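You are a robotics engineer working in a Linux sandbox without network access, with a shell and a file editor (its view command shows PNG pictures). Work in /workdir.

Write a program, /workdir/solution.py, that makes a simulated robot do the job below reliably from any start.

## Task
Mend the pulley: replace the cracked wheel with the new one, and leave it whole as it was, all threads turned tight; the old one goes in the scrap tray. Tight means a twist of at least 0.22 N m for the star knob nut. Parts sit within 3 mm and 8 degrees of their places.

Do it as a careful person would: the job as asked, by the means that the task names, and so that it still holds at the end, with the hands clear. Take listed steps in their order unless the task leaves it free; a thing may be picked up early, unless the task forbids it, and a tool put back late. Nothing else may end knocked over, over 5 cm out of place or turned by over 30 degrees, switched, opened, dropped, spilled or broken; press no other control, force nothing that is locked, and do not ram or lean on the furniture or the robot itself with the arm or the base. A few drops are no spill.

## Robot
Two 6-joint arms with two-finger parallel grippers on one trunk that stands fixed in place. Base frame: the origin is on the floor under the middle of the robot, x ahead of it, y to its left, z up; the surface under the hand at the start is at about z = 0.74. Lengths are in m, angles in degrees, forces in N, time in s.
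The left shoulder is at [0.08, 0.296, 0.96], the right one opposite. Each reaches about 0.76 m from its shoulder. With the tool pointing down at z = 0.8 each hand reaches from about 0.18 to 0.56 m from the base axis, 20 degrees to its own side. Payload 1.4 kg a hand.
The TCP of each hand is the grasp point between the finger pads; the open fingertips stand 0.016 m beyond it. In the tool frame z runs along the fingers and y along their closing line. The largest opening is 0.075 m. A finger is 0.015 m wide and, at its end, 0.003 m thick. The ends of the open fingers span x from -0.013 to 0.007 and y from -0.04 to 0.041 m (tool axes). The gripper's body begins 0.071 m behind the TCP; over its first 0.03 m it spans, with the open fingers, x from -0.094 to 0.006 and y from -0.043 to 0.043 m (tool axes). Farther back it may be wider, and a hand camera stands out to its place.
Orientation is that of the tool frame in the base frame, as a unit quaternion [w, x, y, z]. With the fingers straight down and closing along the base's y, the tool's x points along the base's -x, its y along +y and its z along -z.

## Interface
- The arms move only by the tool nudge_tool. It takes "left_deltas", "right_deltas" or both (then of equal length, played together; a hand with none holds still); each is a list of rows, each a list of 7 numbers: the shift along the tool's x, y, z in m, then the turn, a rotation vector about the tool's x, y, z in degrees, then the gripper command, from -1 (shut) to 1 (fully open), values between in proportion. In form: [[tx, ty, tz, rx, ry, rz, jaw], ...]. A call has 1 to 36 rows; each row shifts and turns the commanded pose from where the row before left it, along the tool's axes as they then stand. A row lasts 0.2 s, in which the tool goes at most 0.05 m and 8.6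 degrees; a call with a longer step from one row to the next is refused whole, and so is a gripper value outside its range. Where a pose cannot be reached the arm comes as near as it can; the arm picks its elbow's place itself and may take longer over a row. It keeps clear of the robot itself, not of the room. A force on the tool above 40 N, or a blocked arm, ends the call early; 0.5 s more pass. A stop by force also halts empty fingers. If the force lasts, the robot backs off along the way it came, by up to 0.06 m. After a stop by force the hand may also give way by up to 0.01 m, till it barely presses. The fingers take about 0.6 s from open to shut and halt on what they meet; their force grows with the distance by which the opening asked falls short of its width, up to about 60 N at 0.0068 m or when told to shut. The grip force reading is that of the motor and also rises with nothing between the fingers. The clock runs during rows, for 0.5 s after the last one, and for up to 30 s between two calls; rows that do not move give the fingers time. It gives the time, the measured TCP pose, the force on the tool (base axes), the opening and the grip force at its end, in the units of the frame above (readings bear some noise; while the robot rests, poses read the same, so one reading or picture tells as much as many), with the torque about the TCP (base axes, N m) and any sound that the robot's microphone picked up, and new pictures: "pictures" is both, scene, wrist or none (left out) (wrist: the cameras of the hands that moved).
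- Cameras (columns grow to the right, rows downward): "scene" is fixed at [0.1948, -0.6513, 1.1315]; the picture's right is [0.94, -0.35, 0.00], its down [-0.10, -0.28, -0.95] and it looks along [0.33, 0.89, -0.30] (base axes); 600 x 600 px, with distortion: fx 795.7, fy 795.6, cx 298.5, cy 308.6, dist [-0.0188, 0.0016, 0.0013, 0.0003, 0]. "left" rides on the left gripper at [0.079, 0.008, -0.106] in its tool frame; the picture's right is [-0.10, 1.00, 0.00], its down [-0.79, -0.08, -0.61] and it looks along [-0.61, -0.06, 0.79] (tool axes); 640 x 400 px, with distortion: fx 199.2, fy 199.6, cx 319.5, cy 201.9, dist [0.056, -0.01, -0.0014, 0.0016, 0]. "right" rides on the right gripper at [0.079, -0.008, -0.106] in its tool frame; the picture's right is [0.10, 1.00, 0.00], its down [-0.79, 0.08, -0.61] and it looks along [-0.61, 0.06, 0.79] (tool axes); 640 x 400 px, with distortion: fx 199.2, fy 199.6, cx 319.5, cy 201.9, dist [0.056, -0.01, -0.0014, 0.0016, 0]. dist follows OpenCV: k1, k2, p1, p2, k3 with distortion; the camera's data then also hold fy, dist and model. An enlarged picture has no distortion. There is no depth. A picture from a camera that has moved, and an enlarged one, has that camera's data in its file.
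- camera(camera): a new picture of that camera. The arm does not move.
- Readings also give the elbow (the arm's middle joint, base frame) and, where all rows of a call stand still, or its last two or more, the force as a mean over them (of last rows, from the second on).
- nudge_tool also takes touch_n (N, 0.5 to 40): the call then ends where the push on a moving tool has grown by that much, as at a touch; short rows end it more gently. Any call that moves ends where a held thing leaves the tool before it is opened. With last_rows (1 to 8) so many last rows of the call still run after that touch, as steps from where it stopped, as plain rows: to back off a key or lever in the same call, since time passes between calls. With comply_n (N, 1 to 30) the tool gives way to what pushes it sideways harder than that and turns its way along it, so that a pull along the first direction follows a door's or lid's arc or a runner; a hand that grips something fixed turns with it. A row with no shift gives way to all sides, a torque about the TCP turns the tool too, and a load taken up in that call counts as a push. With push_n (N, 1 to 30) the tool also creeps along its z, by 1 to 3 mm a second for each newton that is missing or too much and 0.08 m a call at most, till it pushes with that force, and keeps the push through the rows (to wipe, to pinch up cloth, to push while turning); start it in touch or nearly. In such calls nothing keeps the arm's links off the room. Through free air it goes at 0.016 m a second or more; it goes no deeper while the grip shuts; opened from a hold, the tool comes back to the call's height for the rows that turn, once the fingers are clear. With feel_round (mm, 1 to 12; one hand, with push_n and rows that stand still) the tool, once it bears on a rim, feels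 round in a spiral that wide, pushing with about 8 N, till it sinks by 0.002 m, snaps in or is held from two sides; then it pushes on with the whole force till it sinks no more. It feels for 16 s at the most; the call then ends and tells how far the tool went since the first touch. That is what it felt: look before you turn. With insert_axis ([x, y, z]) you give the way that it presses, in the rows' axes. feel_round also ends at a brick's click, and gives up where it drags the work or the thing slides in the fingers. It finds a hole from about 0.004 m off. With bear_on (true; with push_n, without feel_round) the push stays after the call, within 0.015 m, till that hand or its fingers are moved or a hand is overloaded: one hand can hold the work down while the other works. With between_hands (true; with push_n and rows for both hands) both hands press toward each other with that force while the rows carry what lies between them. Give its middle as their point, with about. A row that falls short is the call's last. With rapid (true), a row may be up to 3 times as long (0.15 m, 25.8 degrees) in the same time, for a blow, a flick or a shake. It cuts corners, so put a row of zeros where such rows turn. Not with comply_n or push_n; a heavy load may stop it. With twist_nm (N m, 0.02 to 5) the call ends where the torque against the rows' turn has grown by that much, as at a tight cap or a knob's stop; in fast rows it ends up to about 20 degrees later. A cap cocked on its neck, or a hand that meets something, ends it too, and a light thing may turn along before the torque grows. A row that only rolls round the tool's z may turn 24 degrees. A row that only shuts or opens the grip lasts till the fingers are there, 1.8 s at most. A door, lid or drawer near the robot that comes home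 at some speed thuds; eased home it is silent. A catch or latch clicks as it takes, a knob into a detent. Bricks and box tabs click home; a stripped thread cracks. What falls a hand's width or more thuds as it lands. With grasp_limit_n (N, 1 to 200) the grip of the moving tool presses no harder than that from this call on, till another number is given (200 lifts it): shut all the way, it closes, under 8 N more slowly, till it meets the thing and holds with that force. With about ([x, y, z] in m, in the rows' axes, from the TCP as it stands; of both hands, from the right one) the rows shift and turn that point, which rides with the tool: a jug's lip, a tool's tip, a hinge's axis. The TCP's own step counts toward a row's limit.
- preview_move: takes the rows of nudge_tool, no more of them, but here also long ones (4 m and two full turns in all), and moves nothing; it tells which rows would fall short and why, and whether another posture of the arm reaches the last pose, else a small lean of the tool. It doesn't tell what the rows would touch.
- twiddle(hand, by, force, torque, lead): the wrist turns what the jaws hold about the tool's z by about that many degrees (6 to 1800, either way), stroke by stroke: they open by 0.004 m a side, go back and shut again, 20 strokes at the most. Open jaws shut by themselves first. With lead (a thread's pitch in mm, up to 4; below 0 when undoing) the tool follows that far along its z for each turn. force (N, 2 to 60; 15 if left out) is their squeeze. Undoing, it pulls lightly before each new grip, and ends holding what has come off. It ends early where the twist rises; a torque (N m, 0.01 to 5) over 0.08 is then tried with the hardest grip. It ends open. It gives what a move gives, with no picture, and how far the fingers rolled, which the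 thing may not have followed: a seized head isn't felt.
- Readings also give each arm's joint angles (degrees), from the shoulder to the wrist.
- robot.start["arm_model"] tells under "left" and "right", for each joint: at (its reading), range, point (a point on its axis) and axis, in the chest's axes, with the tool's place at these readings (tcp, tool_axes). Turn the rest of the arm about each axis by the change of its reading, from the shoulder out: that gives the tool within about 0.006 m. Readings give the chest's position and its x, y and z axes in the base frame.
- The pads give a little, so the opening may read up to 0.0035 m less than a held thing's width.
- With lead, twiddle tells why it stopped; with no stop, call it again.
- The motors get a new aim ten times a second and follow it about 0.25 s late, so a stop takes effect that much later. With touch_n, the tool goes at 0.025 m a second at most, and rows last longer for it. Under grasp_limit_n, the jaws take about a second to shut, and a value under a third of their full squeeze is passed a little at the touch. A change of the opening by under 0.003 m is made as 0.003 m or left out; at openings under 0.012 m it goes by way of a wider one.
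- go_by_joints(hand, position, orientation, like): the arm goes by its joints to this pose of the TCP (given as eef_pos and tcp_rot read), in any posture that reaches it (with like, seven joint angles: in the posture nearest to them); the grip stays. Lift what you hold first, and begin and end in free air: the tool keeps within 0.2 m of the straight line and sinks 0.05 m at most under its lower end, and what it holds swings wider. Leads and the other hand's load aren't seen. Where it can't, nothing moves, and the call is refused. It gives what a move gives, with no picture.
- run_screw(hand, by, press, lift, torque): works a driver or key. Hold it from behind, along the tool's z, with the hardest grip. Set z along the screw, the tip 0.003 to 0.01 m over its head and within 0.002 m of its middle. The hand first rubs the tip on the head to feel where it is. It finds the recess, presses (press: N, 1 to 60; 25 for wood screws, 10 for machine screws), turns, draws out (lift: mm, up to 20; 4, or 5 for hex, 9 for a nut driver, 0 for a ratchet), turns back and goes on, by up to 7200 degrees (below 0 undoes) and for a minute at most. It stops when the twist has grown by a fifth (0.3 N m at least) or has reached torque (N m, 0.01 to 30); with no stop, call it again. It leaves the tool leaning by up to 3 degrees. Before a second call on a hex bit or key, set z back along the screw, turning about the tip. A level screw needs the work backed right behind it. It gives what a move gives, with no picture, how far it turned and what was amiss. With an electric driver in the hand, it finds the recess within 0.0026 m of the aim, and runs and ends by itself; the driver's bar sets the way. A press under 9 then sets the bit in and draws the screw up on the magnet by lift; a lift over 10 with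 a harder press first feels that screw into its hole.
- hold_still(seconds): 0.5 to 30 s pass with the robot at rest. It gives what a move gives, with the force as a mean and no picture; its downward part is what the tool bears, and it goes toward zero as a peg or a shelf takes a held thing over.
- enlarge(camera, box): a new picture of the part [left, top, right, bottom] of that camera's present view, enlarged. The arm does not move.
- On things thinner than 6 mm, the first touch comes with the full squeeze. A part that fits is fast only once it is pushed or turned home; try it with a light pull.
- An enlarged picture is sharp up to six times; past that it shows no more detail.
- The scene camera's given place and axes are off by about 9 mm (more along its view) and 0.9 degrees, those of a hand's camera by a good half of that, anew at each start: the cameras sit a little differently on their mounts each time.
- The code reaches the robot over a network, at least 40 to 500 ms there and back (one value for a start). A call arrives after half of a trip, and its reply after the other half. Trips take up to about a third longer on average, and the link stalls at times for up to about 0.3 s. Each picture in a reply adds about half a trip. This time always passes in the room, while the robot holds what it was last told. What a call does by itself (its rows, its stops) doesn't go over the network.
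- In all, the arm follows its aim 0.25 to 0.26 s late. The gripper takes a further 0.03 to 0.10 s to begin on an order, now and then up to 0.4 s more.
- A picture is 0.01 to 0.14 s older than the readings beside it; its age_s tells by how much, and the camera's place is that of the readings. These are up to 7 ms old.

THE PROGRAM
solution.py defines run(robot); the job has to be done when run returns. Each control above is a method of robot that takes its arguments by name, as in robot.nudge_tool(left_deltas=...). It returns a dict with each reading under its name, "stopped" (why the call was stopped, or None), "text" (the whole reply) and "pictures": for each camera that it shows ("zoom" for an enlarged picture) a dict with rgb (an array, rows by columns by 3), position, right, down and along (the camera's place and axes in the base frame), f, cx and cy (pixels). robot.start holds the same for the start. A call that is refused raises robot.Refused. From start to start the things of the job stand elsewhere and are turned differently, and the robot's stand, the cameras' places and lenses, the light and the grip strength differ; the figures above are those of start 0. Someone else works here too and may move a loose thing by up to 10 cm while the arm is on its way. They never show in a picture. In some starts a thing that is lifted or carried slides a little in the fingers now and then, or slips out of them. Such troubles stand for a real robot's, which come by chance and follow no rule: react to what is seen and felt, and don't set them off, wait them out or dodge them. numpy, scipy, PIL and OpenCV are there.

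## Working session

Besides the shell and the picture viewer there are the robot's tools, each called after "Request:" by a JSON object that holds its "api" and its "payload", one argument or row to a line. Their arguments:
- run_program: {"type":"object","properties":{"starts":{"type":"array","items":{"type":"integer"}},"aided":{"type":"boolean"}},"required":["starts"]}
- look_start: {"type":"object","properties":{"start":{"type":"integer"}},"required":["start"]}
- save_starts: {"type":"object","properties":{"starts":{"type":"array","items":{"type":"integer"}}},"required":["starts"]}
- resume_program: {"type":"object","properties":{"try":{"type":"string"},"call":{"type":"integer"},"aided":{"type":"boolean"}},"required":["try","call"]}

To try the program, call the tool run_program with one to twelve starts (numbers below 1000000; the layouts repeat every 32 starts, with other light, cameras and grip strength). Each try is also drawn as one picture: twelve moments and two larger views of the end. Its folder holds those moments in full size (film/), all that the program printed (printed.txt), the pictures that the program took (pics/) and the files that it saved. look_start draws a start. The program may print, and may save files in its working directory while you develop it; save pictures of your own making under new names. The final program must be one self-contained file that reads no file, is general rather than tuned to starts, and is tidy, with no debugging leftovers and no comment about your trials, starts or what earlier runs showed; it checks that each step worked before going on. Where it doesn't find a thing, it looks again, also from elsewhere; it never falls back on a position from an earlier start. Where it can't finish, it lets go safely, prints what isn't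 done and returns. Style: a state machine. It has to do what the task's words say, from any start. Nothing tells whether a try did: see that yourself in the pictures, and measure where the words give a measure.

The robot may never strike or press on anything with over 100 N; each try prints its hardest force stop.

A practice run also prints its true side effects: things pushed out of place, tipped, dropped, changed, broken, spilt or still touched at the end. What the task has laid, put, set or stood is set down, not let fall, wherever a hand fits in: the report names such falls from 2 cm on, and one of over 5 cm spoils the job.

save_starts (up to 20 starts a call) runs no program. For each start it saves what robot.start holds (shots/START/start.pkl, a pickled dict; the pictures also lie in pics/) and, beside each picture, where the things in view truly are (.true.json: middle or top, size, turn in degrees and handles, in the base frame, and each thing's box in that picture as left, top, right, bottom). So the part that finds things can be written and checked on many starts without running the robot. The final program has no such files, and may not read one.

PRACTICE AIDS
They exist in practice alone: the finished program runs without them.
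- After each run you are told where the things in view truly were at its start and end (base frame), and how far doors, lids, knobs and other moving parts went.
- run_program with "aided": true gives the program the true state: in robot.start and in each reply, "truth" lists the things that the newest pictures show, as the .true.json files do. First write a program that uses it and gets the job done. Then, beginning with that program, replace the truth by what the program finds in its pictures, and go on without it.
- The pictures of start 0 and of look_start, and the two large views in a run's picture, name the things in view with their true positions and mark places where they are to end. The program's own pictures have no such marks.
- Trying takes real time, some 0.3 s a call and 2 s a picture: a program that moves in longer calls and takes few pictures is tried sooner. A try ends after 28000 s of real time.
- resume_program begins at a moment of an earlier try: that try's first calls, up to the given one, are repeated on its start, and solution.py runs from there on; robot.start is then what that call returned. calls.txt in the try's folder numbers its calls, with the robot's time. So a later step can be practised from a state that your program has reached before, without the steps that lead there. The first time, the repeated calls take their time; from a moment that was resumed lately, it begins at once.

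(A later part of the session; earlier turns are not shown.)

```bash
cd /workdir && ls && wc -l src/*.py && cat build.sh && cat src/a_geom.py src/b_model.py
```

```text
__pycache__
build.sh
cams.pkl
dev1.py
exp.py
fg.pkl
fing.pkl
g.pkl
kin.py
lib0.py
mont.py
pics
rect.py
runs
shots
solution.py
src
start0
summ.py
t1.py
t2.py
t3.py
t4.py
t5.py
t6.py
  163 src/a_geom.py
  121 src/b_model.py
  207 src/c_vision.py
  220 src/d_arm.py
  136 src/e_bench.py
   47 src/y_debug.py
  894 total
#!/bin/sh
# build.sh EXP : dev build with experiment file
cd /workdir; cat src/[a-h]_*.py src/y_debug.py $1 > solution.py; python3 -m py_compile solution.py
import math

import cv2
import numpy as np
from scipy.spatial import ConvexHull
from scipy.spatial.transform import Rotation

# ----------------------------------------------------------------------------------------------
# Rigid poses (4 x 4 matrices; millimetres and degrees throughout)
# ----------------------------------------------------------------------------------------------

UP = np.array([0.0, 0.0, 1.0])


def turn(rotvec):
    return Rotation.from_rotvec(np.radians(rotvec)).as_matrix()


def rotvec(R):
    return np.degrees(Rotation.from_matrix(R).as_rotvec())


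def pose(p=(0, 0, 0), R=None):
    T = np.eye(4)
    T[:3, 3] = p
    if R is not None:
        T[:3, :3] = R
    return T


def upright(p, yaw=0.0):
    return pose(p, turn([0, 0, yaw]))


def inverse(T):
    return pose(-T[:3, :3].T @ T[:3, 3], T[:3, :3].T)


def apply(T, points):
    return np.asarray(points, float) @ T[:3, :3].T + T[:3, 3]


def moved(T, step):
    """T shifted by step[:3] and turned about its own origin by step[3:], in the outer axes."""
    return pose(T[:3, 3] + step[:3], turn(step[3:]) @ T[:3, :3])


def shifted(T, shift):
    return pose(T[:3, 3] + shift, T[:3, :3])


def difference(A, B):
    """The step that moves B to A."""
    return np.r_[A[:3, 3] - B[:3, 3], rotvec(A[:3, :3] @ B[:3, :3].T)]


def unit(v):
    v = np.asarray(v, float)
    return v / np.maximum(np.linalg.norm(v, axis=-1, keepdims=True), 1e-12)


def norm(v):
    return float(np.linalg.norm(v))


def wrap(angle, period=360.0):
    return (angle + period / 2) % period - period / 2


def yaw_of(T):
    return math.degrees(math.atan2(T[1, 0] - T[0, 1], T[0, 0] + T[1, 1]))


def lean_of(T):
    return math.degrees(math.acos(np.clip(T[2, 2], -1, 1)))


# ----------------------------------------------------------------------------------------------
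# Shapes: every thing is a stack of slabs, each an outline drawn up between two heights
# ----------------------------------------------------------------------------------------------

def circle(radius, lobes=0, depth=0.0):
    a = np.linspace(0, 2 * np.pi, 72, endpoint=False)
    r = radius - depth * (1 - np.cos(lobes * a)) / 2
    return np.c_[r * np.cos(a), r * np.sin(a)]


def oblong(x, y, size_x, size_y, corner):
    points = []
    for k, (sx, sy) in enumerate([(1, 1), (-1, 1), (-1, -1), (1, -1)]):
        a = np.radians(np.linspace(0, 90, 7 if corner > 2 else 2) + 90 * k)
        points.append(np.c_[x + sx * (size_x / 2 - corner) + corner * np.cos(a),
                            y + sy * (size_y / 2 - corner) + corner * np.sin(a)])
    return np.vstack(points)


def hull_planes(points):
    return np.unique(np.round(ConvexHull(points).equations, 6), axis=0)


class Slab:
    """`hole` marks an inner outline, of which only the rim is looked for and which hides nothing."""

    def __init__(self, outline, low, high, colour, bevel=0.0, hole=False, spacing=2.0, seen=True):
        self.low, self.high, self.colour, self.bevel = low, high, colour, bevel
        self.hole, self.seen, self.corners = hole, seen, outline
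        sides = np.roll(outline, -1, 0) - outline
        lengths = np.linalg.norm(sides, axis=1)
        self.corner_normals = unit(np.c_[sides[:, 1], -sides[:, 0]])
        ends = np.cumsum(lengths)
        at = (np.arange(max(16, int(ends[-1] / spacing))) + 0.5)
        at *= ends[-1] / len(at)
        k = np.searchsorted(ends, at)
        self.points = outline[k] + sides[k] * (1 - (ends[k] - at) / lengths[k])[:, None]
        self.normals = self.corner_normals[k]
        coarse = outline[::3] if len(outline) > 40 else outline
        self.vertices = np.vstack([np.c_[coarse, np.full(len(coarse), z)] for z in (low, high)])
        self.planes = None if hole else hull_planes(self.vertices)

    def edges(self, eye):
        """Points on the edges facing `eye`: places, directions, outward ways, and which are outlines."""
        found = []
        flat = np.c_[self.normals, np.zeros(len(self.normals))]
        along = np.cross(UP, flat)
        side_seen = ((eye[:2] - self.points) * self.normals).sum(1) > 0
        for z, sign in ((self.high, 1), (self.low, -1)):
            face_seen = (eye[2] - z) * sign > 0
            at = np.c_[self.points, np.full(len(self.points), z)]
            across = unit(np.cross(along, at - eye))
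            middle = unit(flat + sign * UP)
            if self.hole:
                if face_seen:
                    across *= np.sign((across * flat).sum(1))[:, None]
                    found.append((at, along, across, np.zeros(len(at), bool)))
                continue
            across *= np.sign((across * (flat if face_seen else middle)).sum(1))[:, None]
            rim = side_seen != face_seen
            at = at + self.bevel * (np.where(rim[:, None], across, middle) - flat - sign * UP)
            keep = side_seen | face_seen
            found.append((at[keep], along[keep], across[keep], rim[keep]))
        if not self.hole and self.high - self.low > 3:
            front = ((eye[:2] - self.corners) * self.corner_normals).sum(1) > 0
            heights = np.arange(self.low + 1.5, self.high - 1.0, 2.0)
            for k in np.nonzero(front != np.roll(front, 1))[0]:
                at = np.c_[np.tile(self.corners[k], (len(heights), 1)), heights]
                across = unit(np.cross(UP, at - eye))
                across *= np.sign(across[:, :2] @ (self.corner_normals[k] + self.corner_normals[k - 1]))[:, None]
                found.append((at, np.tile(UP, (len(at), 1)), across, np.ones(len(at), bool)))
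        if not found:
            return np.zeros((0, 3)), np.zeros((0, 3)), np.zeros((0, 3)), np.zeros(0, bool)
        return tuple(np.concatenate(part) for part in zip(*found))


def hidden(planes, eye, points, margin):
    """Which of the sight lines from `eye` to `points` pass through the convex solid `planes`."""
    start = planes[:, :3] @ eye + planes[:, 3] - margin
    rays = points - eye
    rate = rays @ planes[:, :3].T
    with np.errstate(divide="ignore", invalid="ignore"):
        cross = -start / rate
    enter = np.where(rate < 0, cross, -np.inf).max(1)
    leave = np.where(rate >= 0, cross, np.inf).min(1)
    return (enter < leave) & (leave > 0) & (enter < 1 - (2.5 * abs(margin) + 0.8) / np.linalg.norm(rays, axis=1))


# ----------------------------------------------------------------------------------------------
# The things of the job. The board frame has its origin on the board, under the block's middle.
# ----------------------------------------------------------------------------------------------

BOARD_HEIGHT = 749.0
BOARD_X, BOARD_Y = (-115.0, 205.0), (-390.0, 390.0)
STUD_OFFSET, STUD_TOP = 36.0, 57.0
WHEEL_SEAT, SPACER_SEAT, COVER_SEAT, WASHER_SEAT, KNOB_SEAT = 9.0, 29.5, 42.0, 47.0, 51.0
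RAIL_Y, RAIL_TOP = 220.0, 10.0
TRAY_FLOOR = 4.0


def batten(x, y, size_x, size_y, height, spacing=2.5):
    return Slab(oblong(x, y, size_x, size_y, 0.01), 0.0, height, "wood", spacing=spacing)


def board_slabs():
    slabs = [Slab(oblong(sum(BOARD_X) / 2, 0, BOARD_X[1] - BOARD_X[0] - 0.6, 780, 0.01), -9, 0, "board", spacing=12)]
    for sign in (1, -1):
        slabs += [batten(30.4, sign * 37.5, 10.9, 34.7, 6.6), batten(-30.4, sign * 37.5, 10.9, 34.7, 6.6),
                  batten(0, sign * 76.4, 35.6, 10.9, 6.6), batten(135.1 + sign * 6, 0, 3.5, 179.7, 7.3, 7),
                  batten(0, RAIL_Y + sign * 40, 79.7, 7.5, 9.4, 3.5)]
    return slabs


def base_slabs():
    slabs = [Slab(oblong(0, 0, 48, 140, 12), 0, 4.8, "red", 0.3, spacing=2.5)]
    for y in (STUD_OFFSET, -STUD_OFFSET):
        slabs += [Slab(circle(6) + [0, y], 5, 41, "steel", seen=False),
                  Slab(circle(4) + [0, y], 41, 55, "steel", seen=False)]
    return slabs


def wheel_slabs(radius, colour):
    return [Slab(circle(radius), 0, 3, colour, 0.5), Slab(circle(radius - 6), 3, 17, colour, seen=False),
            Slab(circle(radius), 17, 20, colour, 0.5), Slab(circle(6.5), 19, 19, "bore", hole=True)]


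def spacer_slabs():
    return [Slab(circle(11), 0, 12, "brass", 0.3, spacing=1.5), Slab(circle(6.5), 12, 12, "steel", hole=True)]


def cover_slabs():
    return [Slab(oblong(0, 0, 48, 140, 12), 0.1, 4.8, "red", 0.3)]


def washer_slabs():
    return [Slab(circle(13), 0, 4, "steel", 0.3, spacing=1.5), Slab(circle(5), 4, 4, "steel", hole=True)]


def knob_slabs():
    return [Slab(circle(10), 0, 7.9, "black", 0.3, spacing=1.5),
            Slab(circle(17.85, 6, 2.35), 7.9, 21, "black", 0.6, spacing=1.5)]


def tray_slabs():
    return [Slab(oblong(0, 0, 110, 110, 12), 0, TRAY_FLOOR, "yellow", seen=False),
            Slab(oblong(0, 0, 110, 110, 12), 24, 25, "yellow", hole=True, spacing=4)]


class Thing:
    """A rigid thing, with its origin in the middle of its underside."""

    def __init__(self, name, slabs, width=0.0, period=0.0):
        self.name, self.slabs, self.width = name, slabs, width
        self.period = period        # the turn after which it looks the same; 0 if it is round
        self.height = max(slab.high for slab in slabs)
        self.radius = max(np.linalg.norm(slab.corners, axis=1).max() for slab in slabs)
        self.pose = None            # in the board frame; None while its place is unknown
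        self.grip = None            # in the tool frame, while a hand holds it
        self.landmark = False       # whether its pose is sure enough to place a camera by it

    def solids(self):
        return [(self.pose, slab) for slab in self.slabs if slab.planes is not None and slab.colour != "board"]


# A finger's cross-sections in the tool frame: z, front x, back x, thickness.
FINGER = [(16.0, -5.9, 3.55, 2.03), (14.5, -8.6, 5.0, 2.44), (-11.8, -30.1, 4.7, 7.3),
          (-30.0, -41.2, 4.5, 15.0), (-71.0, -80.0, 5.0, 36.0)]


def finger_rings(gap, side):
    inner = gap / 2 + 0.3
    return np.array([[[front, side * inner, z], [back, side * inner, z],
                      [back, side * (inner + thick), z], [front, side * (inner + thick), z]]
                     for z, front, back, thick in FINGER])


def hand_solids(gap):
    """The gripper as convex solids in the tool frame."""
    solids = [hull_planes([[x, y, z] for x in (-94, 12) for y in (-75, 75) for z in (-64, -200)])]
    for side in (1, -1):
        rings = finger_rings(gap, side)
        solids += [hull_planes(np.vstack(rings[a:b])) for a, b in ((0, 3), (2, 4), (3, 5))]
    return solids


def finger_outline(gap, eye):
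    """Points on the outline of both fingers' lower parts as seen from `eye`, all in the tool frame."""
    found, solids = [], []
    for side in (1, -1):
        rings = finger_rings(gap, side)
        for a, b, count in zip(rings, rings[1:], (3, 16, 8)):
            middle = (a.mean(0) + b.mean(0)) / 2
            solids.append(hull_planes(np.vstack([a, b])))
            normals = unit(np.cross(np.roll(a, -1, 0) - a, b - a))
            normals *= np.sign(((a - middle) * normals).sum(1))[:, None]
            front = ((eye - a) * normals).sum(1) > 0
            lines = [(a[k], b[k], count) for k in range(4) if front[k] != front[k - 1]]
            if a[0, 2] == FINGER[0][0]:
                lines += [(a[k], a[(k + 1) % 4], 5) for k in range(4) if front[k]]
            for p, q, n in lines:
                at = p + (q - p) * ((np.arange(n) + 0.5) / n)[:, None]
                out = unit(np.cross(q - p, at - eye))
                out *= np.sign(((at - middle) * out).sum(1))[:, None]
                found.append((at, np.tile(unit(q - p), (n, 1)), out))
    at, along, out = (np.concatenate(part) for part in zip(*found))
    free = ~np.any([hidden(planes, eye, at + 0.7 * out, 0.0) for planes in solids], axis=0)
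    return at[free], along[free], out[free]
```

```bash
cd /workdir && cat src/c_vision.py src/d_arm.py
```

```text
# ----------------------------------------------------------------------------------------------
# Vision: shapes are fitted to the edges in pictures
# ----------------------------------------------------------------------------------------------

# How log(red, green, blue) differs between the inside of an edge and its outside.
CONTRAST = {"red": (1, -1, 0), "board": (1, -1, 0), "wood": (0.4, 1, -0.9), "black": (-1, 0, 0), "white": (0, 0, 1),
            "olive": (0, 1, -1), "yellow": (0, 1, -1), "brass": (0, 0, 0), "steel": (0, 0, 0),
            "bore": (-0.3, -0.3, -0.3), "crease": (0.3, 0.3, 0.3)}


class View:
    def __init__(self, picture):
        self.rgb = picture["rgb"]
        self.size = np.array(self.rgb.shape[1::-1])
        self.focal = np.array([picture["f"], picture.get("fy", picture["f"])], float)
        self.centre = np.array([picture["cx"], picture["cy"]], float)
        self.distortion = np.array(picture.get("dist", np.zeros(5)), float)
        axes = np.c_[picture["right"], picture["down"], picture["along"]]
        self.told = pose(np.array(picture["position"]) * 1000, Rotation.from_matrix(axes).as_matrix())
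        self.image = cv2.GaussianBlur(self.rgb.astype(np.float32), (0, 0), 0.7)

    def project(self, points):
        x, y = np.moveaxis(points[..., :2] / np.maximum(points[..., 2:], 1.0), -1, 0)
        k1, k2, p1, p2 = self.distortion[:4]
        r2 = np.minimum(x * x + y * y, 4.5)
        gain = 1 + k1 * r2 + k2 * r2 * r2
        return np.stack([x * gain + 2 * p1 * x * y + p2 * (r2 + 2 * x * x),
                         y * gain + p1 * (r2 + 2 * y * y) + 2 * p2 * x * y], -1) * self.focal + self.centre

    def rays(self, pixels):
        rays = np.c_[(pixels - self.centre) / self.focal, np.ones(len(pixels))] * 100
        for _ in range(6):
            rays[:, :2] += 80 * (pixels - self.project(rays)) / self.focal
        return unit(rays)

    def shows(self, points, pixels):
        return (points[..., 2] > 25) & (pixels > 3).all(-1) & (pixels < self.size - 4).all(-1)

    def colours(self, pixels, image=None):
        pixels = np.clip(pixels, -1e4, 1e4).astype(np.float32)
        return cv2.remap(self.image if image is None else image, pixels[..., 0], pixels[..., 1], cv2.INTER_LINEAR,
                         borderMode=cv2.BORDER_REPLICATE)


class Edges:
    """Model edge points: places, directions, outward ways and the colour contrast expected across them."""

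    def __init__(self, at, along, out, contrast):
        self.at, self.along, self.out, self.contrast = at, along, out, contrast


def unhidden(points, eye, solids, own=None):
    """Which points `eye` can see past the solids, given as (pose, planes, margin, slab)."""
    free = np.ones(len(points), bool)
    for T, planes, margin, slab in solids:
        if slab is own and own is not None or not free.any():
            continue
        back = inverse(T)
        free[free] = ~hidden(planes, apply(back, eye), apply(back, points[free]), margin)
    return free


def visible_edges(placed, eye, solids):
    """The edges of the (pose, slab) pairs in `placed` that `eye` can see."""
    found = [(np.zeros((0, 3)),) * 4]
    for T, slab in placed:
        if not slab.seen:
            continue
        at, along, out, rim = slab.edges(apply(inverse(T), eye))
        keep = at[:, 2] > {"wood": 1.2, "board": -1.0}.get(slab.colour, -np.inf)
        at, along, out = apply(T, at), along @ T[:3, :3].T, out @ T[:3, :3].T
        keep[keep] = unhidden(at[keep], eye, solids, slab)
        crease = CONTRAST["crease" if slab.colour in ("wood", "board", "red", "white") else "steel"]
        contrast = np.where((rim | slab.hole)[:, None], CONTRAST[slab.colour], crease)
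        found.append((at[keep], along[keep], out[keep], contrast[keep]))
    return Edges(*(np.concatenate(part) for part in zip(*found)))


def edge_candidates(view, camera, edges, origin, spread):
    """For each edge point the likeliest picture edges across it.

    Gives how each point's pixel offset grows as the model moves about `origin`, the candidates' offsets and
    scores, the offsets' prior spread and the precision that can be had; None if the search would be too wide.
    """
    back = inverse(camera)
    local = apply(back, edges.at)
    pixels = view.project(local)
    inside = view.shows(local, pixels)
    if inside.sum() < 4:
        return None
    local, pixels = local[inside], pixels[inside]
    slopes = np.stack([(view.project(local + 0.1 * back[:3, k]) - pixels) / 0.1 for k in range(3)], -1)
    tangent = unit(np.einsum("nij,nj->ni", slopes, edges.along[inside]))
    normal = np.c_[tangent[:, 1], -tangent[:, 0]]
    normal *= np.where(np.einsum("ni,nij,nj->n", normal, slopes, edges.out[inside]) < 0, -1, 1)[:, None]
    pull = np.einsum("ni,nij->nj", normal, slopes)
    rows = np.c_[pull, np.radians(np.cross(edges.at[inside] - origin, pull))]
    doubt = np.sqrt(np.einsum("ni,ij,nj->n", rows, spread, rows))
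    precision = np.hypot(0.45, 0.15 * np.linalg.norm(pull, axis=1))
    reach = int(np.percentile(2.5 * doubt + 3 * precision, 90)) + 2
    if reach > 45 and view.focal[0] > 300 and not view.distortion.any():
        return None
    steps = np.arange(-min(reach, 45) - 2, min(reach, 45) + 3)
    line = pixels[:, None] + steps[None, :, None] * normal[:, None]
    profile = sum(view.colours(line + side * tangent[:, None]) for side in (-1.5, 0.0, 1.5)) / 3
    change = np.linalg.norm(profile[:, 2:] - profile[:, :-2], axis=2) / 2
    before, here, after = change[:, :-2], change[:, 1:-1], change[:, 2:]
    strength = here * np.sqrt(100 / (profile[:, 2:-2].mean(2) + 15))
    logs = np.log(profile + 10)
    agree = np.einsum("nlc,nc->nl", logs[:, :-4] - logs[:, 4:], edges.contrast[inside])
    scores = (here > before) & (here >= after) & (strength > 2.5)
    scores = scores * np.minimum(strength / 9, 1) * np.clip(0.75 + 12 * agree, 0.08, 1)
    offsets = steps[2:-2] + 0.5 * (before - after) / np.minimum(before - 2 * here + after, -1e-6)
    likely = scores * np.exp(-0.25 * steps[2:-2] ** 2 / (doubt ** 2 + 4 * precision ** 2)[:, None])
    best = np.argsort(-likely, axis=1)[:, :4]
    return rows, np.take_along_axis(offsets, best, 1), np.take_along_axis(scores, best, 1), doubt, precision


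class Fit:
    """A fitted pose, its covariance, the share of edge points that were met, and their number."""

    def __init__(self, T, spread, support, count):
        self.pose, self.spread, self.support, self.count = T, spread, support, count


def fit_pose(shots, prior, spread, sign=1, rounds=3):
    """Fit one pose to pictures. `shots(T)` lists (view, camera pose, edges) if the pose is T.

    `sign` is 1 where the edges move with the pose and -1 where the camera does.
    """
    T, search, weight = prior, spread, np.linalg.inv(spread)
    result = Fit(prior, spread, 0.0, 0)
    for done in range(rounds):
        found = [edge_candidates(view, camera, edges, T[:3, 3], search) for view, camera, edges in shots(T)]
        found = [part for part in found if part is not None]
        if not found:
            return result
        rows, offsets, scores, doubt, precision = (np.concatenate(part) for part in zip(*found))
        rows = sign * rows
        pulled = difference(prior, T)

        def settle(step, blurs):
            for blur in blurs:
                width = np.hypot(precision, blur * doubt)
                miss = offsets - (rows @ step)[:, None]
                odds = scores * np.exp(-0.5 * (miss / width[:, None]) ** 2)
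                share = odds / (odds.sum(1, keepdims=True) + 0.15) / (6 * width[:, None] ** 2)
                normal = rows.T @ (rows * share.sum(1)[:, None]) + weight
                step = np.linalg.solve(normal, rows.T @ (share * offsets).sum(1) + weight @ pulled)
            merit = np.log(odds.sum(1) + 0.15).sum() / 6 - 0.5 * (step - pulled) @ weight @ (step - pulled)
            return merit, step, normal

        starts = [np.zeros(6)]
        if done == 0 and np.median(doubt / precision) > 2:
            values, ways = np.linalg.eigh(search)
            starts += list(np.random.default_rng(0).normal(size=(24, 6)) * np.sqrt(np.abs(values)) @ ways.T)
        _, step, normal = max((settle(start, (0.7, 0.5, 0.35, 0.25, 0.18, 0.12, 0.06, 0.0, 0.0)) for start in starts),
                              key=lambda outcome: outcome[0])
        near = np.abs(offsets - (rows @ step)[:, None]) < 2 * precision[:, None]
        T = moved(T, step)
        result = Fit(T, np.linalg.inv(normal), float(((scores * near).max(1) > 0.25).mean()), len(rows))
        search = 0.08 * search + 2 * result.spread
    return result


def spread_of(shift, rise, tilt, spin):
    return np.diag(np.square([shift, shift, rise, tilt, tilt, spin]))


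def fit_fingers(shots, nominal):
    """The tool's pose in its camera's frame, from (view, opening) pairs that show the bare fingers."""
    start, best = nominal, None
    for view, gap in shots:
        def one(T, view=view, gap=gap):
            return [(view, np.eye(4), finger_edges(T, gap))]
        trial = fit_pose(one, nominal, spread_of(5, 5, 0.5, 0.5), rounds=4)
        if best is None or trial.support > best:
            start, best = trial.pose, trial.support
    prior = pose(start[:3, 3], nominal[:3, :3])
    return fit_pose(lambda T: [(view, np.eye(4), finger_edges(T, gap)) for view, gap in shots],
                    prior, spread_of(2, 2, 0.4, 0.4), rounds=4)


def finger_edges(T, gap):
    at, along, out = finger_outline(gap, inverse(T)[:3, 3])
    return Edges(apply(T, at), along @ T[:3, :3].T, out @ T[:3, :3].T, np.tile(CONTRAST["black"], (len(at), 1)))


def red_patches(view, camera, height):
    """Middles and headings of red patches that have about the block's size if they lie at `height`."""
    red = view.image[..., 0] - view.image[..., 1:].max(2) > 0.33 * (view.image[..., 0] + 15)
    count, labels = cv2.connectedComponents(cv2.morphologyEx(red.astype(np.uint8), cv2.MORPH_CLOSE, np.ones((5, 5))))
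    patches = []
    for label in range(1, count):
        rows, columns = np.nonzero(labels == label)
        if len(rows) < 150:
            continue
        rays = view.rays(np.c_[columns, rows].astype(float)) @ camera[:3, :3].T
        if rays[:, 2].max() > -0.15:
            continue
        points = camera[:2, 3] + rays[:, :2] * ((height - camera[2, 3]) / rays[:, 2:])
        middle, sides, angle = cv2.minAreaRect(points.astype(np.float32))
        if 110 < max(sides) < 220 and 40 < min(sides) < 120:
            patches.append((norm(middle - camera[:2, 3]), np.array(middle), wrap(angle + 90 * (sides[0] > sides[1]), 180)))
    return [patch[1:] for patch in sorted(patches, key=lambda patch: patch[0])]


# ----------------------------------------------------------------------------------------------
# An arm: its kinematics, where its tool truly is, and its moves
# ----------------------------------------------------------------------------------------------

FINGERS_DOWN = np.diag([-1.0, 1.0, -1.0])
FULL_OPENING = 75.0
SLACK = 0.13            # the play of a joint either way, in degrees


def attitude(heading, tilt):
    """The tool's axes with the pads upright and the fingers tilted forward, toward `heading`."""
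    return turn([0, 0, heading]) @ turn([0, -tilt, 0]) @ FINGERS_DOWN


def heading_of(tool):
    return math.degrees(math.atan2(-tool[0, 1], tool[1, 1]))


def tilt_of(tool):
    return math.degrees(math.atan2(-tool[2, 0], -tool[2, 2]))


class Chain:
    """The kinematics of one arm in the base frame."""

    JOINTS = [0, 1, 3, 4, 5, 6]

    def __init__(self, model, chest):
        self.rest = np.array(model["at"], float)[self.JOINTS]
        self.limits = np.array(model["range"], float)[self.JOINTS]
        self.points = apply(chest, np.array(model["point"])[self.JOINTS] * 1000)
        self.axes = unit(np.array(model["axis"])[self.JOINTS]) @ chest[:3, :3].T
        self.tool = chest @ pose(np.array(model["tcp"]) * 1000,
                                 Rotation.from_matrix(np.array(model["tool_axes"]).T).as_matrix())

    def forward(self, angles):
        """The tool's pose, its Jacobian, and the joints' places."""
        T, points, axes = np.eye(4), [], []
        for point, axis, R in zip(self.points, self.axes, turn(self.axes * (angles - self.rest)[:, None])):
            points.append(apply(T, point))
            axes.append(T[:3, :3] @ axis)
            T = T @ pose(point - R @ point, R)
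        tool, points, axes = T @ self.tool, np.array(points), np.array(axes)
        return tool, np.r_[np.radians(np.cross(axes, tool[:3, 3] - points)).T, axes.T], points

    def solve(self, tool):
        """Joint angles for a tool pose with the elbow up, or None."""
        away = tool[:3, 3] - self.points[0]
        swing = math.degrees(math.atan2(away[1], away[0]))
        angles = np.array([swing * self.axes[0, 2], 40, 80, 35, 90, 0])
        angles[5] = wrap(heading_of(tool) - swing) * -self.axes[0, 2]
        scale = np.array([1, 1, 1, 4, 4, 4.0])
        for _ in range(25):
            here, jacobian, _ = self.forward(angles)
            miss, jacobian = difference(tool, here) * scale, jacobian * scale[:, None]
            if norm(miss) < 0.2:
                return angles
            step = np.linalg.solve(jacobian.T @ jacobian + 0.02 * np.eye(6), jacobian.T @ miss)
            angles = np.clip(angles + step * min(1.0, 25 / np.abs(step).max()), *self.limits.T)
        return None

    def ease(self, tool):
        """How many degrees the pose leaves to the joints' ends and to a stretched elbow; below 0 out of reach."""
        angles = self.solve(tool)
        if angles is None:
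            return -1.0
        return float(min((angles - self.limits[:, 0]).min(), (self.limits[:, 1] - angles).min(), (angles[2] - 25) / 2))


class Arm:
    """Moves one arm by true poses in the board frame.

    The readings miss the true pose by joint offsets, sag and play. A Kalman filter learns these from the
    hand's camera; its last six states hold what the others leave unexplained around the present posture.
    """

    DOUBTS = ([0.5, 0.5, 0.5, 2.5, 2.5, 2.5] + [1.5] * 3 + [25, 25, 6] + [0.7] * 3 + [0.6] * 3
              + [0.06, 0.1, 0.8, 0.8] + [0.04] * 6 + [0.7] * 3 + [0.15] * 3)

    def __init__(self, robot, side):
        start = robot.start
        self.robot, self.side = robot, side
        self.chain = Chain(start["arm_model"][side],
                           pose(np.array(start["chest position"]) * 1000, np.array(start["chest axes"], float).T))
        self.board = np.eye(4)          # the board frame in the base frame, as first found
        self.play = np.zeros(6)
        self.reading = self.angles = None
        self.forget()
        self.take(start)
        self.aim = self.reading.copy()
        self.jaw = FULL_OPENING
        self.mount = inverse(View(start["pictures"][side]).told) @ self.reading      # the tool seen from its camera
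        self.load = None
        self.fresh = None               # the picture that came with the last move

    def forget(self):
        self.state = np.zeros(len(self.DOUBTS))
        self.state[-12] = -SLACK
        self.covariance = np.diag(np.square(self.DOUBTS))

    def take(self, reply):
        w, x, y, z = reply[self.side + "_tcp_rot"]
        reading = pose(np.array(reply[self.side + "_eef_pos"]) * 1000, Rotation.from_quat([x, y, z, w]).as_matrix())
        angles = np.array(reply[self.side + "_joint angles"], float)[Chain.JOINTS]
        if self.reading is not None:
            step = difference(reading, self.reading)
            change = angles - self.angles
            if np.abs(change).max() < 3:
                change = np.linalg.lstsq(self.chain.forward(angles)[1], step, rcond=1e-3)[0]
            self.play = np.clip(self.play + change / SLACK, -1, 1)
            self.unsettle(min(1.0, 0.12 + norm(step[:3]) / 120 + norm(step[3:]) / 50))
        self.reading, self.angles = reading, angles
        self.gap = reply[self.side + "_finger_gap"] * 1000
        self.force = np.array(reply[self.side + "_ft_force"], float)
        self.torque = np.array(reply[self.side + "_ft_torque"], float)
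        self.reply = reply

    def unsettle(self, share):
        """Forget this share of what is known about the local error."""
        keep = math.sqrt(max(0.0, 1 - share))
        self.state[-6:] *= keep
        self.covariance[-6:] *= keep
        self.covariance[:, -6:] *= keep
        self.covariance[-6:, -6:] += np.diag(np.square(self.DOUBTS[-6:])) * share * max(1.0, share) * 2

    def causes(self, angles):
        """How each state of the filter moves the tool at these joint angles."""
        tool, jacobian, joints = self.chain.forward(angles)
        masses = [(1, 14, joints[1:3].mean(0)), (2, 10, joints[2:4].mean(0)), (3, 8, joints[4]),
                  (4, 10, joints[5] + 40 * tool[:3, 2])]
        moments = [sum(np.cross(at - joints[k], -weight * UP) @ jacobian[3:, k]
                       for first, weight, at in masses if first >= k) / 1000 for k in range(1, 5)]
        moments = np.array(moments) - [12, 6.3, 0.9, 0]
        return np.c_[jacobian, np.r_[np.zeros((3, 3)), jacobian[3:, 3:]], np.eye(6)[:, :3],
                     np.kron(np.eye(2), tool[:3, :3]), jacobian[:, 1:5] * moments, jacobian * self.play, np.eye(6)]

    @property
    def tool(self):
        return inverse(self.board) @ moved(self.reading, self.causes(self.angles) @ self.state)

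    @property
    def camera(self):
        return self.tool @ inverse(self.mount)

    def spread(self):
        causes, axes = self.causes(self.angles), np.kron(np.eye(2), self.board[:3, :3].T)
        return axes @ causes @ self.covariance @ causes.T @ axes.T

    def learn(self, fit):
        """Take in a tool pose that was fitted to pictures with this filter's prediction as its prior."""
        causes = np.kron(np.eye(2), self.board[:3, :3].T) @ self.causes(self.angles)
        before = causes @ self.covariance @ causes.T
        gain = self.covariance @ causes.T @ np.linalg.inv(before)
        self.state = self.state + gain @ difference(fit.pose, self.tool)
        self.covariance = self.covariance - gain @ (before - fit.spread) @ gain.T

    def as_read(self, tool):
        """What the readings will say when the tool truly has this pose."""
        true = self.board @ tool
        angles = self.chain.solve(moved(true, -self.causes(self.angles) @ self.state))
        return moved(true, -self.causes(self.angles if angles is None else angles) @ self.state)

    def ease(self, tool):
        return self.chain.ease(moved(self.board @ tool, -self.causes(self.angles) @ self.state))

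    def rows_to(self, aim, stride=20.0, swing=6.0, least=1):
        """Rows that take the aim straight to a new one."""
        step = difference(aim, self.aim)
        count = max(least, math.ceil(norm(step[:3]) / stride), math.ceil(norm(step[3:]) / swing))
        rows = []
        for _ in range(count):
            back = self.aim[:3, :3].T
            rows.append([*(back @ step[:3] / count / 1000).tolist(), *(back @ step[3:] / count).tolist(),
                         float(np.clip(2 * self.jaw / FULL_OPENING - 1, -1, 1))])
            self.aim = moved(self.aim, step / count)
        return rows

    def run(self, rows, picture=False, **options):
        """Play rows. Gives why they were stopped, or None."""
        self.fresh = None
        for first in range(0, len(rows), 36):
            shot = picture and first + 36 >= len(rows)
            reply = self.robot.nudge_tool(**{self.side + "_deltas": rows[first:first + 36]},
                                          pictures="wrist" if shot else "none", **options)
            self.take(reply)
            self.fresh = reply.get("pictures", {}).get(self.side)
            if reply["stopped"]:
                self.aim = self.reading.copy()
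                break
        if self.load is not None:
            self.load.pose = self.tool @ self.load.grip
        return reply["stopped"]

    def travel(self, *tools, stride=20.0, swing=6.0, **options):
        """Go through true poses in free air."""
        self.aim = moved(self.aim, 0.4 * difference(self.reading, self.aim))
        return self.run([row for tool in tools for row in self.rows_to(self.as_read(tool), stride, swing)], **options)

    def shift(self, step, stride=8.0, swing=4.0, least=1, **options):
        """Move the aim by a step given in the board's axes."""
        step = np.kron(np.eye(2), self.board[:3, :3]) @ step
        return self.run(self.rows_to(moved(self.aim, step), stride, swing, least), **options)

    def set_jaw(self, opening, **options):
        self.jaw = float(np.clip(opening, 0, FULL_OPENING))
        return self.shift(np.zeros(6), least=2, **options)

    def snapshot(self):
        picture = self.fresh or self.robot.camera(camera=self.side)["pictures"][self.side]
        self.fresh = None
        return View(picture)

    def enlarged(self, view, point, times):
        """An enlarged view about a point given in the camera's frame."""
        half = view.size / times / 2
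        middle = np.clip(view.project(np.asarray(point, float)), half, view.size - half)
        box = [int(v) for v in np.r_[middle - half, middle + half]]
        return View(self.robot.enlarge(camera=self.side, box=box)["pictures"]["zoom"])
```

```bash
cd /workdir && cat src/e_bench.py src/y_debug.py && cat exp.py && ls runs runs/008_start11 runs/008_start3
```

```text
# ----------------------------------------------------------------------------------------------
# The bench: what lies where, kept up to date by looking
# ----------------------------------------------------------------------------------------------

class Trouble(Exception):
    """A step did not work."""


RESTING = spread_of(1.5, 0.15, 0.2, 2.0)


class Bench:
    def __init__(self, robot):
        self.robot = robot
        self.left, self.right = Arm(robot, "left"), Arm(robot, "right")
        self.board = Thing("board", board_slabs())
        self.base = Thing("base", base_slabs(), period=180)
        self.old_wheel = Thing("cracked wheel", wheel_slabs(29, "olive"), 58)
        self.new_wheel = Thing("new wheel", wheel_slabs(29, "white"), 58)
        self.small_wheel = Thing("small wheel", wheel_slabs(23, "black"), 46)
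        self.cover = Thing("cover", cover_slabs(), 48, period=180)
        self.tray = Thing("scrap tray", tray_slabs(), period=90)
        self.spacers = [Thing("spacer %d" % k, spacer_slabs(), 22) for k in (1, 2)]
        self.washers = [Thing("washer %d" % k, washer_slabs(), 26) for k in (1, 2)]
        self.knobs = [Thing("knob %d" % k, knob_slabs(), 33, period=60) for k in (1, 2)]
        self.things = [self.board, self.base, self.old_wheel, self.new_wheel, self.small_wheel, self.cover, self.tray,
                       *self.spacers, *self.washers, *self.knobs]
        self.views = []

    def on_stud(self, index, height, yaw=0.0):
        """The pose at a height on stud 0, which bears the large wheel, or stud 1."""
        return self.base.pose @ upright((0, STUD_OFFSET * (1 - 2 * index), height), yaw)

    def assume_whole(self, yaw=0.0):
        self.board.pose, self.base.pose = np.eye(4), upright((0, 0, 0), yaw)
        self.cover.pose = self.base.pose @ pose((0, 0, COVER_SEAT))
        for k, wheel in enumerate((self.old_wheel, self.small_wheel)):
            wheel.pose = self.on_stud(k, WHEEL_SEAT)
            self.spacers[k].pose = self.on_stud(k, SPACER_SEAT)
            self.washers[k].pose = self.on_stud(k, WASHER_SEAT)
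            self.knobs[k].pose = self.on_stud(k, KNOB_SEAT)
        self.board.landmark = self.base.landmark = self.cover.landmark = True

    def solids(self, arm, tool, skip=None):
        """All that can hide something from the camera of `arm` with its tool at `tool`."""
        solids = [(tool, planes, 1.2, None) for planes in hand_solids(arm.gap)]
        for thing in self.things:
            if thing.pose is not None and thing is not skip:
                T = tool @ thing.grip if thing is arm.load else thing.pose
                solids += [(T, slab.planes, 0.5 if thing.landmark else 1.2, slab) for _, slab in thing.solids()]
        return solids

    def look(self, arm, at=None, times=2.5):
        """Take pictures, enlarged about the point `at` if given, and place the hand by the landmarks in them."""
        self.views = [arm.snapshot()]
        if at is not None:
            self.views.append(arm.enlarged(self.views[0], apply(inverse(arm.camera), at), times))
        fit = self.fit_hand(arm)
        if fit.support < 0.55 and fit.count > 60:
            arm.unsettle(3.0)
            fit = self.fit_hand(arm)
        if fit.support >= 0.5:
            arm.learn(fit)
        if arm.load is not None:
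            arm.load.pose = arm.tool @ arm.load.grip
        return fit

    def fit_hand(self, arm):
        placed = [(thing.pose, slab) for thing in self.things if thing.landmark for slab in thing.slabs]

        def shots(tool):
            camera = tool @ inverse(arm.mount)
            edges = visible_edges(placed, camera[:3, 3], self.solids(arm, tool))
            return [(view, camera, edges) for view in self.views]
        spread = arm.spread()
        return fit_pose(shots, arm.tool, spread, sign=-1, rounds=2 if np.trace(spread) < 8 else 4)

    def fit_thing(self, arm, thing, spread=RESTING, prior=None):
        """Fit a thing to the pictures of the last look."""
        camera, others = arm.camera, self.solids(arm, arm.tool, skip=thing)
        if not thing.period:
            spread = spread.copy()
            spread[5, 5] = 1e-4

        def shots(T):
            own = [(T, slab.planes, 0.3, slab) for slab in thing.slabs if slab.planes is not None]
            edges = visible_edges([(T, slab) for slab in thing.slabs], camera[:3, 3], own + others)
            return [(view, camera, edges) for view in self.views]
        return fit_pose(shots, thing.pose if prior is None else prior, spread)

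    def calibrate(self, arm):
        """Find where the fingers are in the hand's camera."""
        shots = []
        for opening in (16.0, FULL_OPENING):
            arm.set_jaw(opening, picture=True)
            view = arm.snapshot()
            shots += [(view, arm.gap), (arm.enlarged(view, arm.mount[:3, 3], 3.5), arm.gap)]
        fit = fit_fingers(shots, arm.mount)
        if fit.support < 0.7:
            return False
        arm.mount = fit.pose
        return True

    def find_block(self, arm):
        """Set up the board frame from one picture of the hand's camera."""
        arm.board = np.eye(4)
        arm.forget()
        self.views = [arm.snapshot()]
        best = None
        for middle, yaw in red_patches(self.views[0], arm.camera, BOARD_HEIGHT + 30)[:2]:
            for heading in {0.0, round(yaw / 15) * 15.0}:
                arm.board = upright((*middle, BOARD_HEIGHT), heading)
                fit = self.first_fit(arm, middle)
                if best is None or fit.support > best[0].support:
                    best = fit, arm.board
        if best is None or best[0].support < 0.6:
            return False
        arm.board = best[1]
        arm.learn(best[0])
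        return True

    def first_fit(self, arm, middle):
        """Fit the hand's pose, given that the block is seen within a few millimetres of where it is expected."""
        tool, spread = arm.tool, arm.spread()
        lever = np.c_[np.eye(3), np.radians(np.cross(np.eye(3), [0, 0, 30] - tool[:3, 3])).T]
        sight = unit([0, 0, 30] - arm.camera[:3, 3])
        seen = lever.T @ (np.eye(3) - np.outer(sight, sight)) @ lever / 6.0 ** 2
        narrowed = np.linalg.inv(np.linalg.inv(spread) + seen)
        placed = [(thing.pose, slab) for thing in self.things if thing.landmark for slab in thing.slabs]

        def shots(T):
            camera = T @ inverse(arm.mount)
            return [(self.views[0], camera, visible_edges(placed, camera[:3, 3], self.solids(arm, T)))]
        return fit_pose(shots, tool, narrowed, sign=-1, rounds=5)


import pickle, time
np.set_printoptions(precision=2, suppress=True, linewidth=170)
_LOG = open('log.txt', 'w')
_N = [0]
def log(*a):
    print(*a, file=_LOG); _LOG.flush()
def overlay(b, arm, name, things=None, k=1):
    cam = arm.camera; ims = []
    things = [t for t in (things or b.things) if t.pose is not None]
    for v in b.views:
        im = cv2.resize(v.rgb, None, fx=k, fy=k, interpolation=cv2.INTER_CUBIC)[:, :, ::-1].copy()
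        for t in things:
            e = visible_edges([(t.pose, s) for s in t.slabs], cam[:3, 3], b.solids(arm, arm.tool))
            for u in v.project(apply(inverse(cam), e.at)):
                if abs(u).max() < 5000: im[int(np.clip((u[1]+.5)*k, 0, len(im)-1)), int(np.clip((u[0]+.5)*k, 0, im.shape[1]-1))] = (0, 255, 0) if t.landmark else (255, 255, 0)
        ims.append(cv2.copyMakeBorder(im, 0, 400*k-len(im), 0, 640*k-im.shape[1], 0))
    _N[0] += 1
    cv2.imwrite('o%03d_%s.png' % (_N[0], name), np.hstack(ims))
def save_state(b, name='state.pkl'):
    r = b.robot; b.robot = b.left.robot = b.right.robot = None
    rep = b.left.reply, b.right.reply
    b.left.reply = b.right.reply = None
    import copy
    def plain(o):
        return {k: v for k, v in o.__dict__.items() if k not in ('slabs', 'chain', 'load', 'robot', 'reply', 'fresh')}
    d = dict(things=[plain(t) for t in b.things], arms=[dict(plain(a), load=a.load and a.load.name) for a in (b.left, b.right)],
             chains=[a.chain.__dict__ for a in (b.left, b.right)], views=[{k: v for k, v in w.__dict__.items() if k != 'image'} for w in b.views])
    pickle.dump(d, open(name, 'wb'))
    b.robot = b.left.robot = b.right.robot = r
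    b.left.reply, b.right.reply = rep
def load_state(robot, path):
    d = pickle.load(open(path, 'rb'))
    start = pickle.load(open('/workdir/shots/0/start.pkl', 'rb'))
    class Fake: pass
    f = Fake(); f.start = start
    b = (Job if 'Job' in globals() else Bench)(f); b.robot = robot
    for t, s in zip(b.things, d['things']):
        for k in ('pose', 'grip', 'landmark'): setattr(t, k, s[k])
    for a, s, c in zip((b.left, b.right), d['arms'], d['chains']):
        a.__dict__.update(s); a.robot = robot; a.chain.__dict__.update(c)
        a.load = next((t for t in b.things if t.name == s['load']), None)
    b.views = []
    for w in d['views']:
        v = View.__new__(View); v.__dict__.update(w); v.image = cv2.GaussianBlur(v.rgb.astype(np.float32), (0, 0), 0.7); b.views.append(v)
    return b
def run(robot):
    b=Bench(robot);L=b.left
    b.right.travel(pose((200,-380,960),attitude(0,0)))
    L.travel(pose((330,200,930),attitude(-10,5)))
    log('cal',b.calibrate(L),difference(L.mount,inverse(View(robot.start['pictures']['left']).told)@Arm(robot,'left').reading))
    b.assume_whole()
    t=time.time();ok=b.find_block(L);log('found',ok,L.board[:3,3],yaw_of(L.board),time.time()-t)
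    overlay(b,L,'first')
    if not ok: return
    for p,h,t in [((-60,0,170),-15,15),((-20,0,130),-15,22),((0,36,115),25,22),((0,36,115),-55,22),((0,0,120),-90,22),((0,200,100),-90,22),((-75,120,60),-10,22),((-80,-100,100),-30,25),((-10,36,110),-15,25)]:
        L.travel(pose(p,attitude(h,t)),picture=True)
        before=L.tool;t0=time.time()
        f=b.look(L,(0,0,30));log(p,h,'sup %.2f n %d'%(f.support,f.count),'innov',difference(L.tool,before),'sd',np.sqrt(np.diag(f.spread)),'%.1fs'%(time.time()-t0))
        for k in b.knobs[:1]:
            f=b.fit_thing(L,k);log('     knob %.2f %d'%(f.support,f.count),difference(f.pose,k.pose))
    log(L.state)
    overlay(b,L,'last');save_state(b)
runs:
002_start1
004_start12
004_start29
005_start12
006_start1
006_start29
006_start9
007_start12
007_start29
007_start3
008_start11
008_start3

runs/008_start11:
calls.txt
film
film.png
log.txt
o001_first.png
pics
printed.txt
solution.py

runs/008_start3:
calls.txt
film
film.png
log.txt
o001_first.png
o002_last.png
pics
printed.txt
solution.py
state.pkl
```

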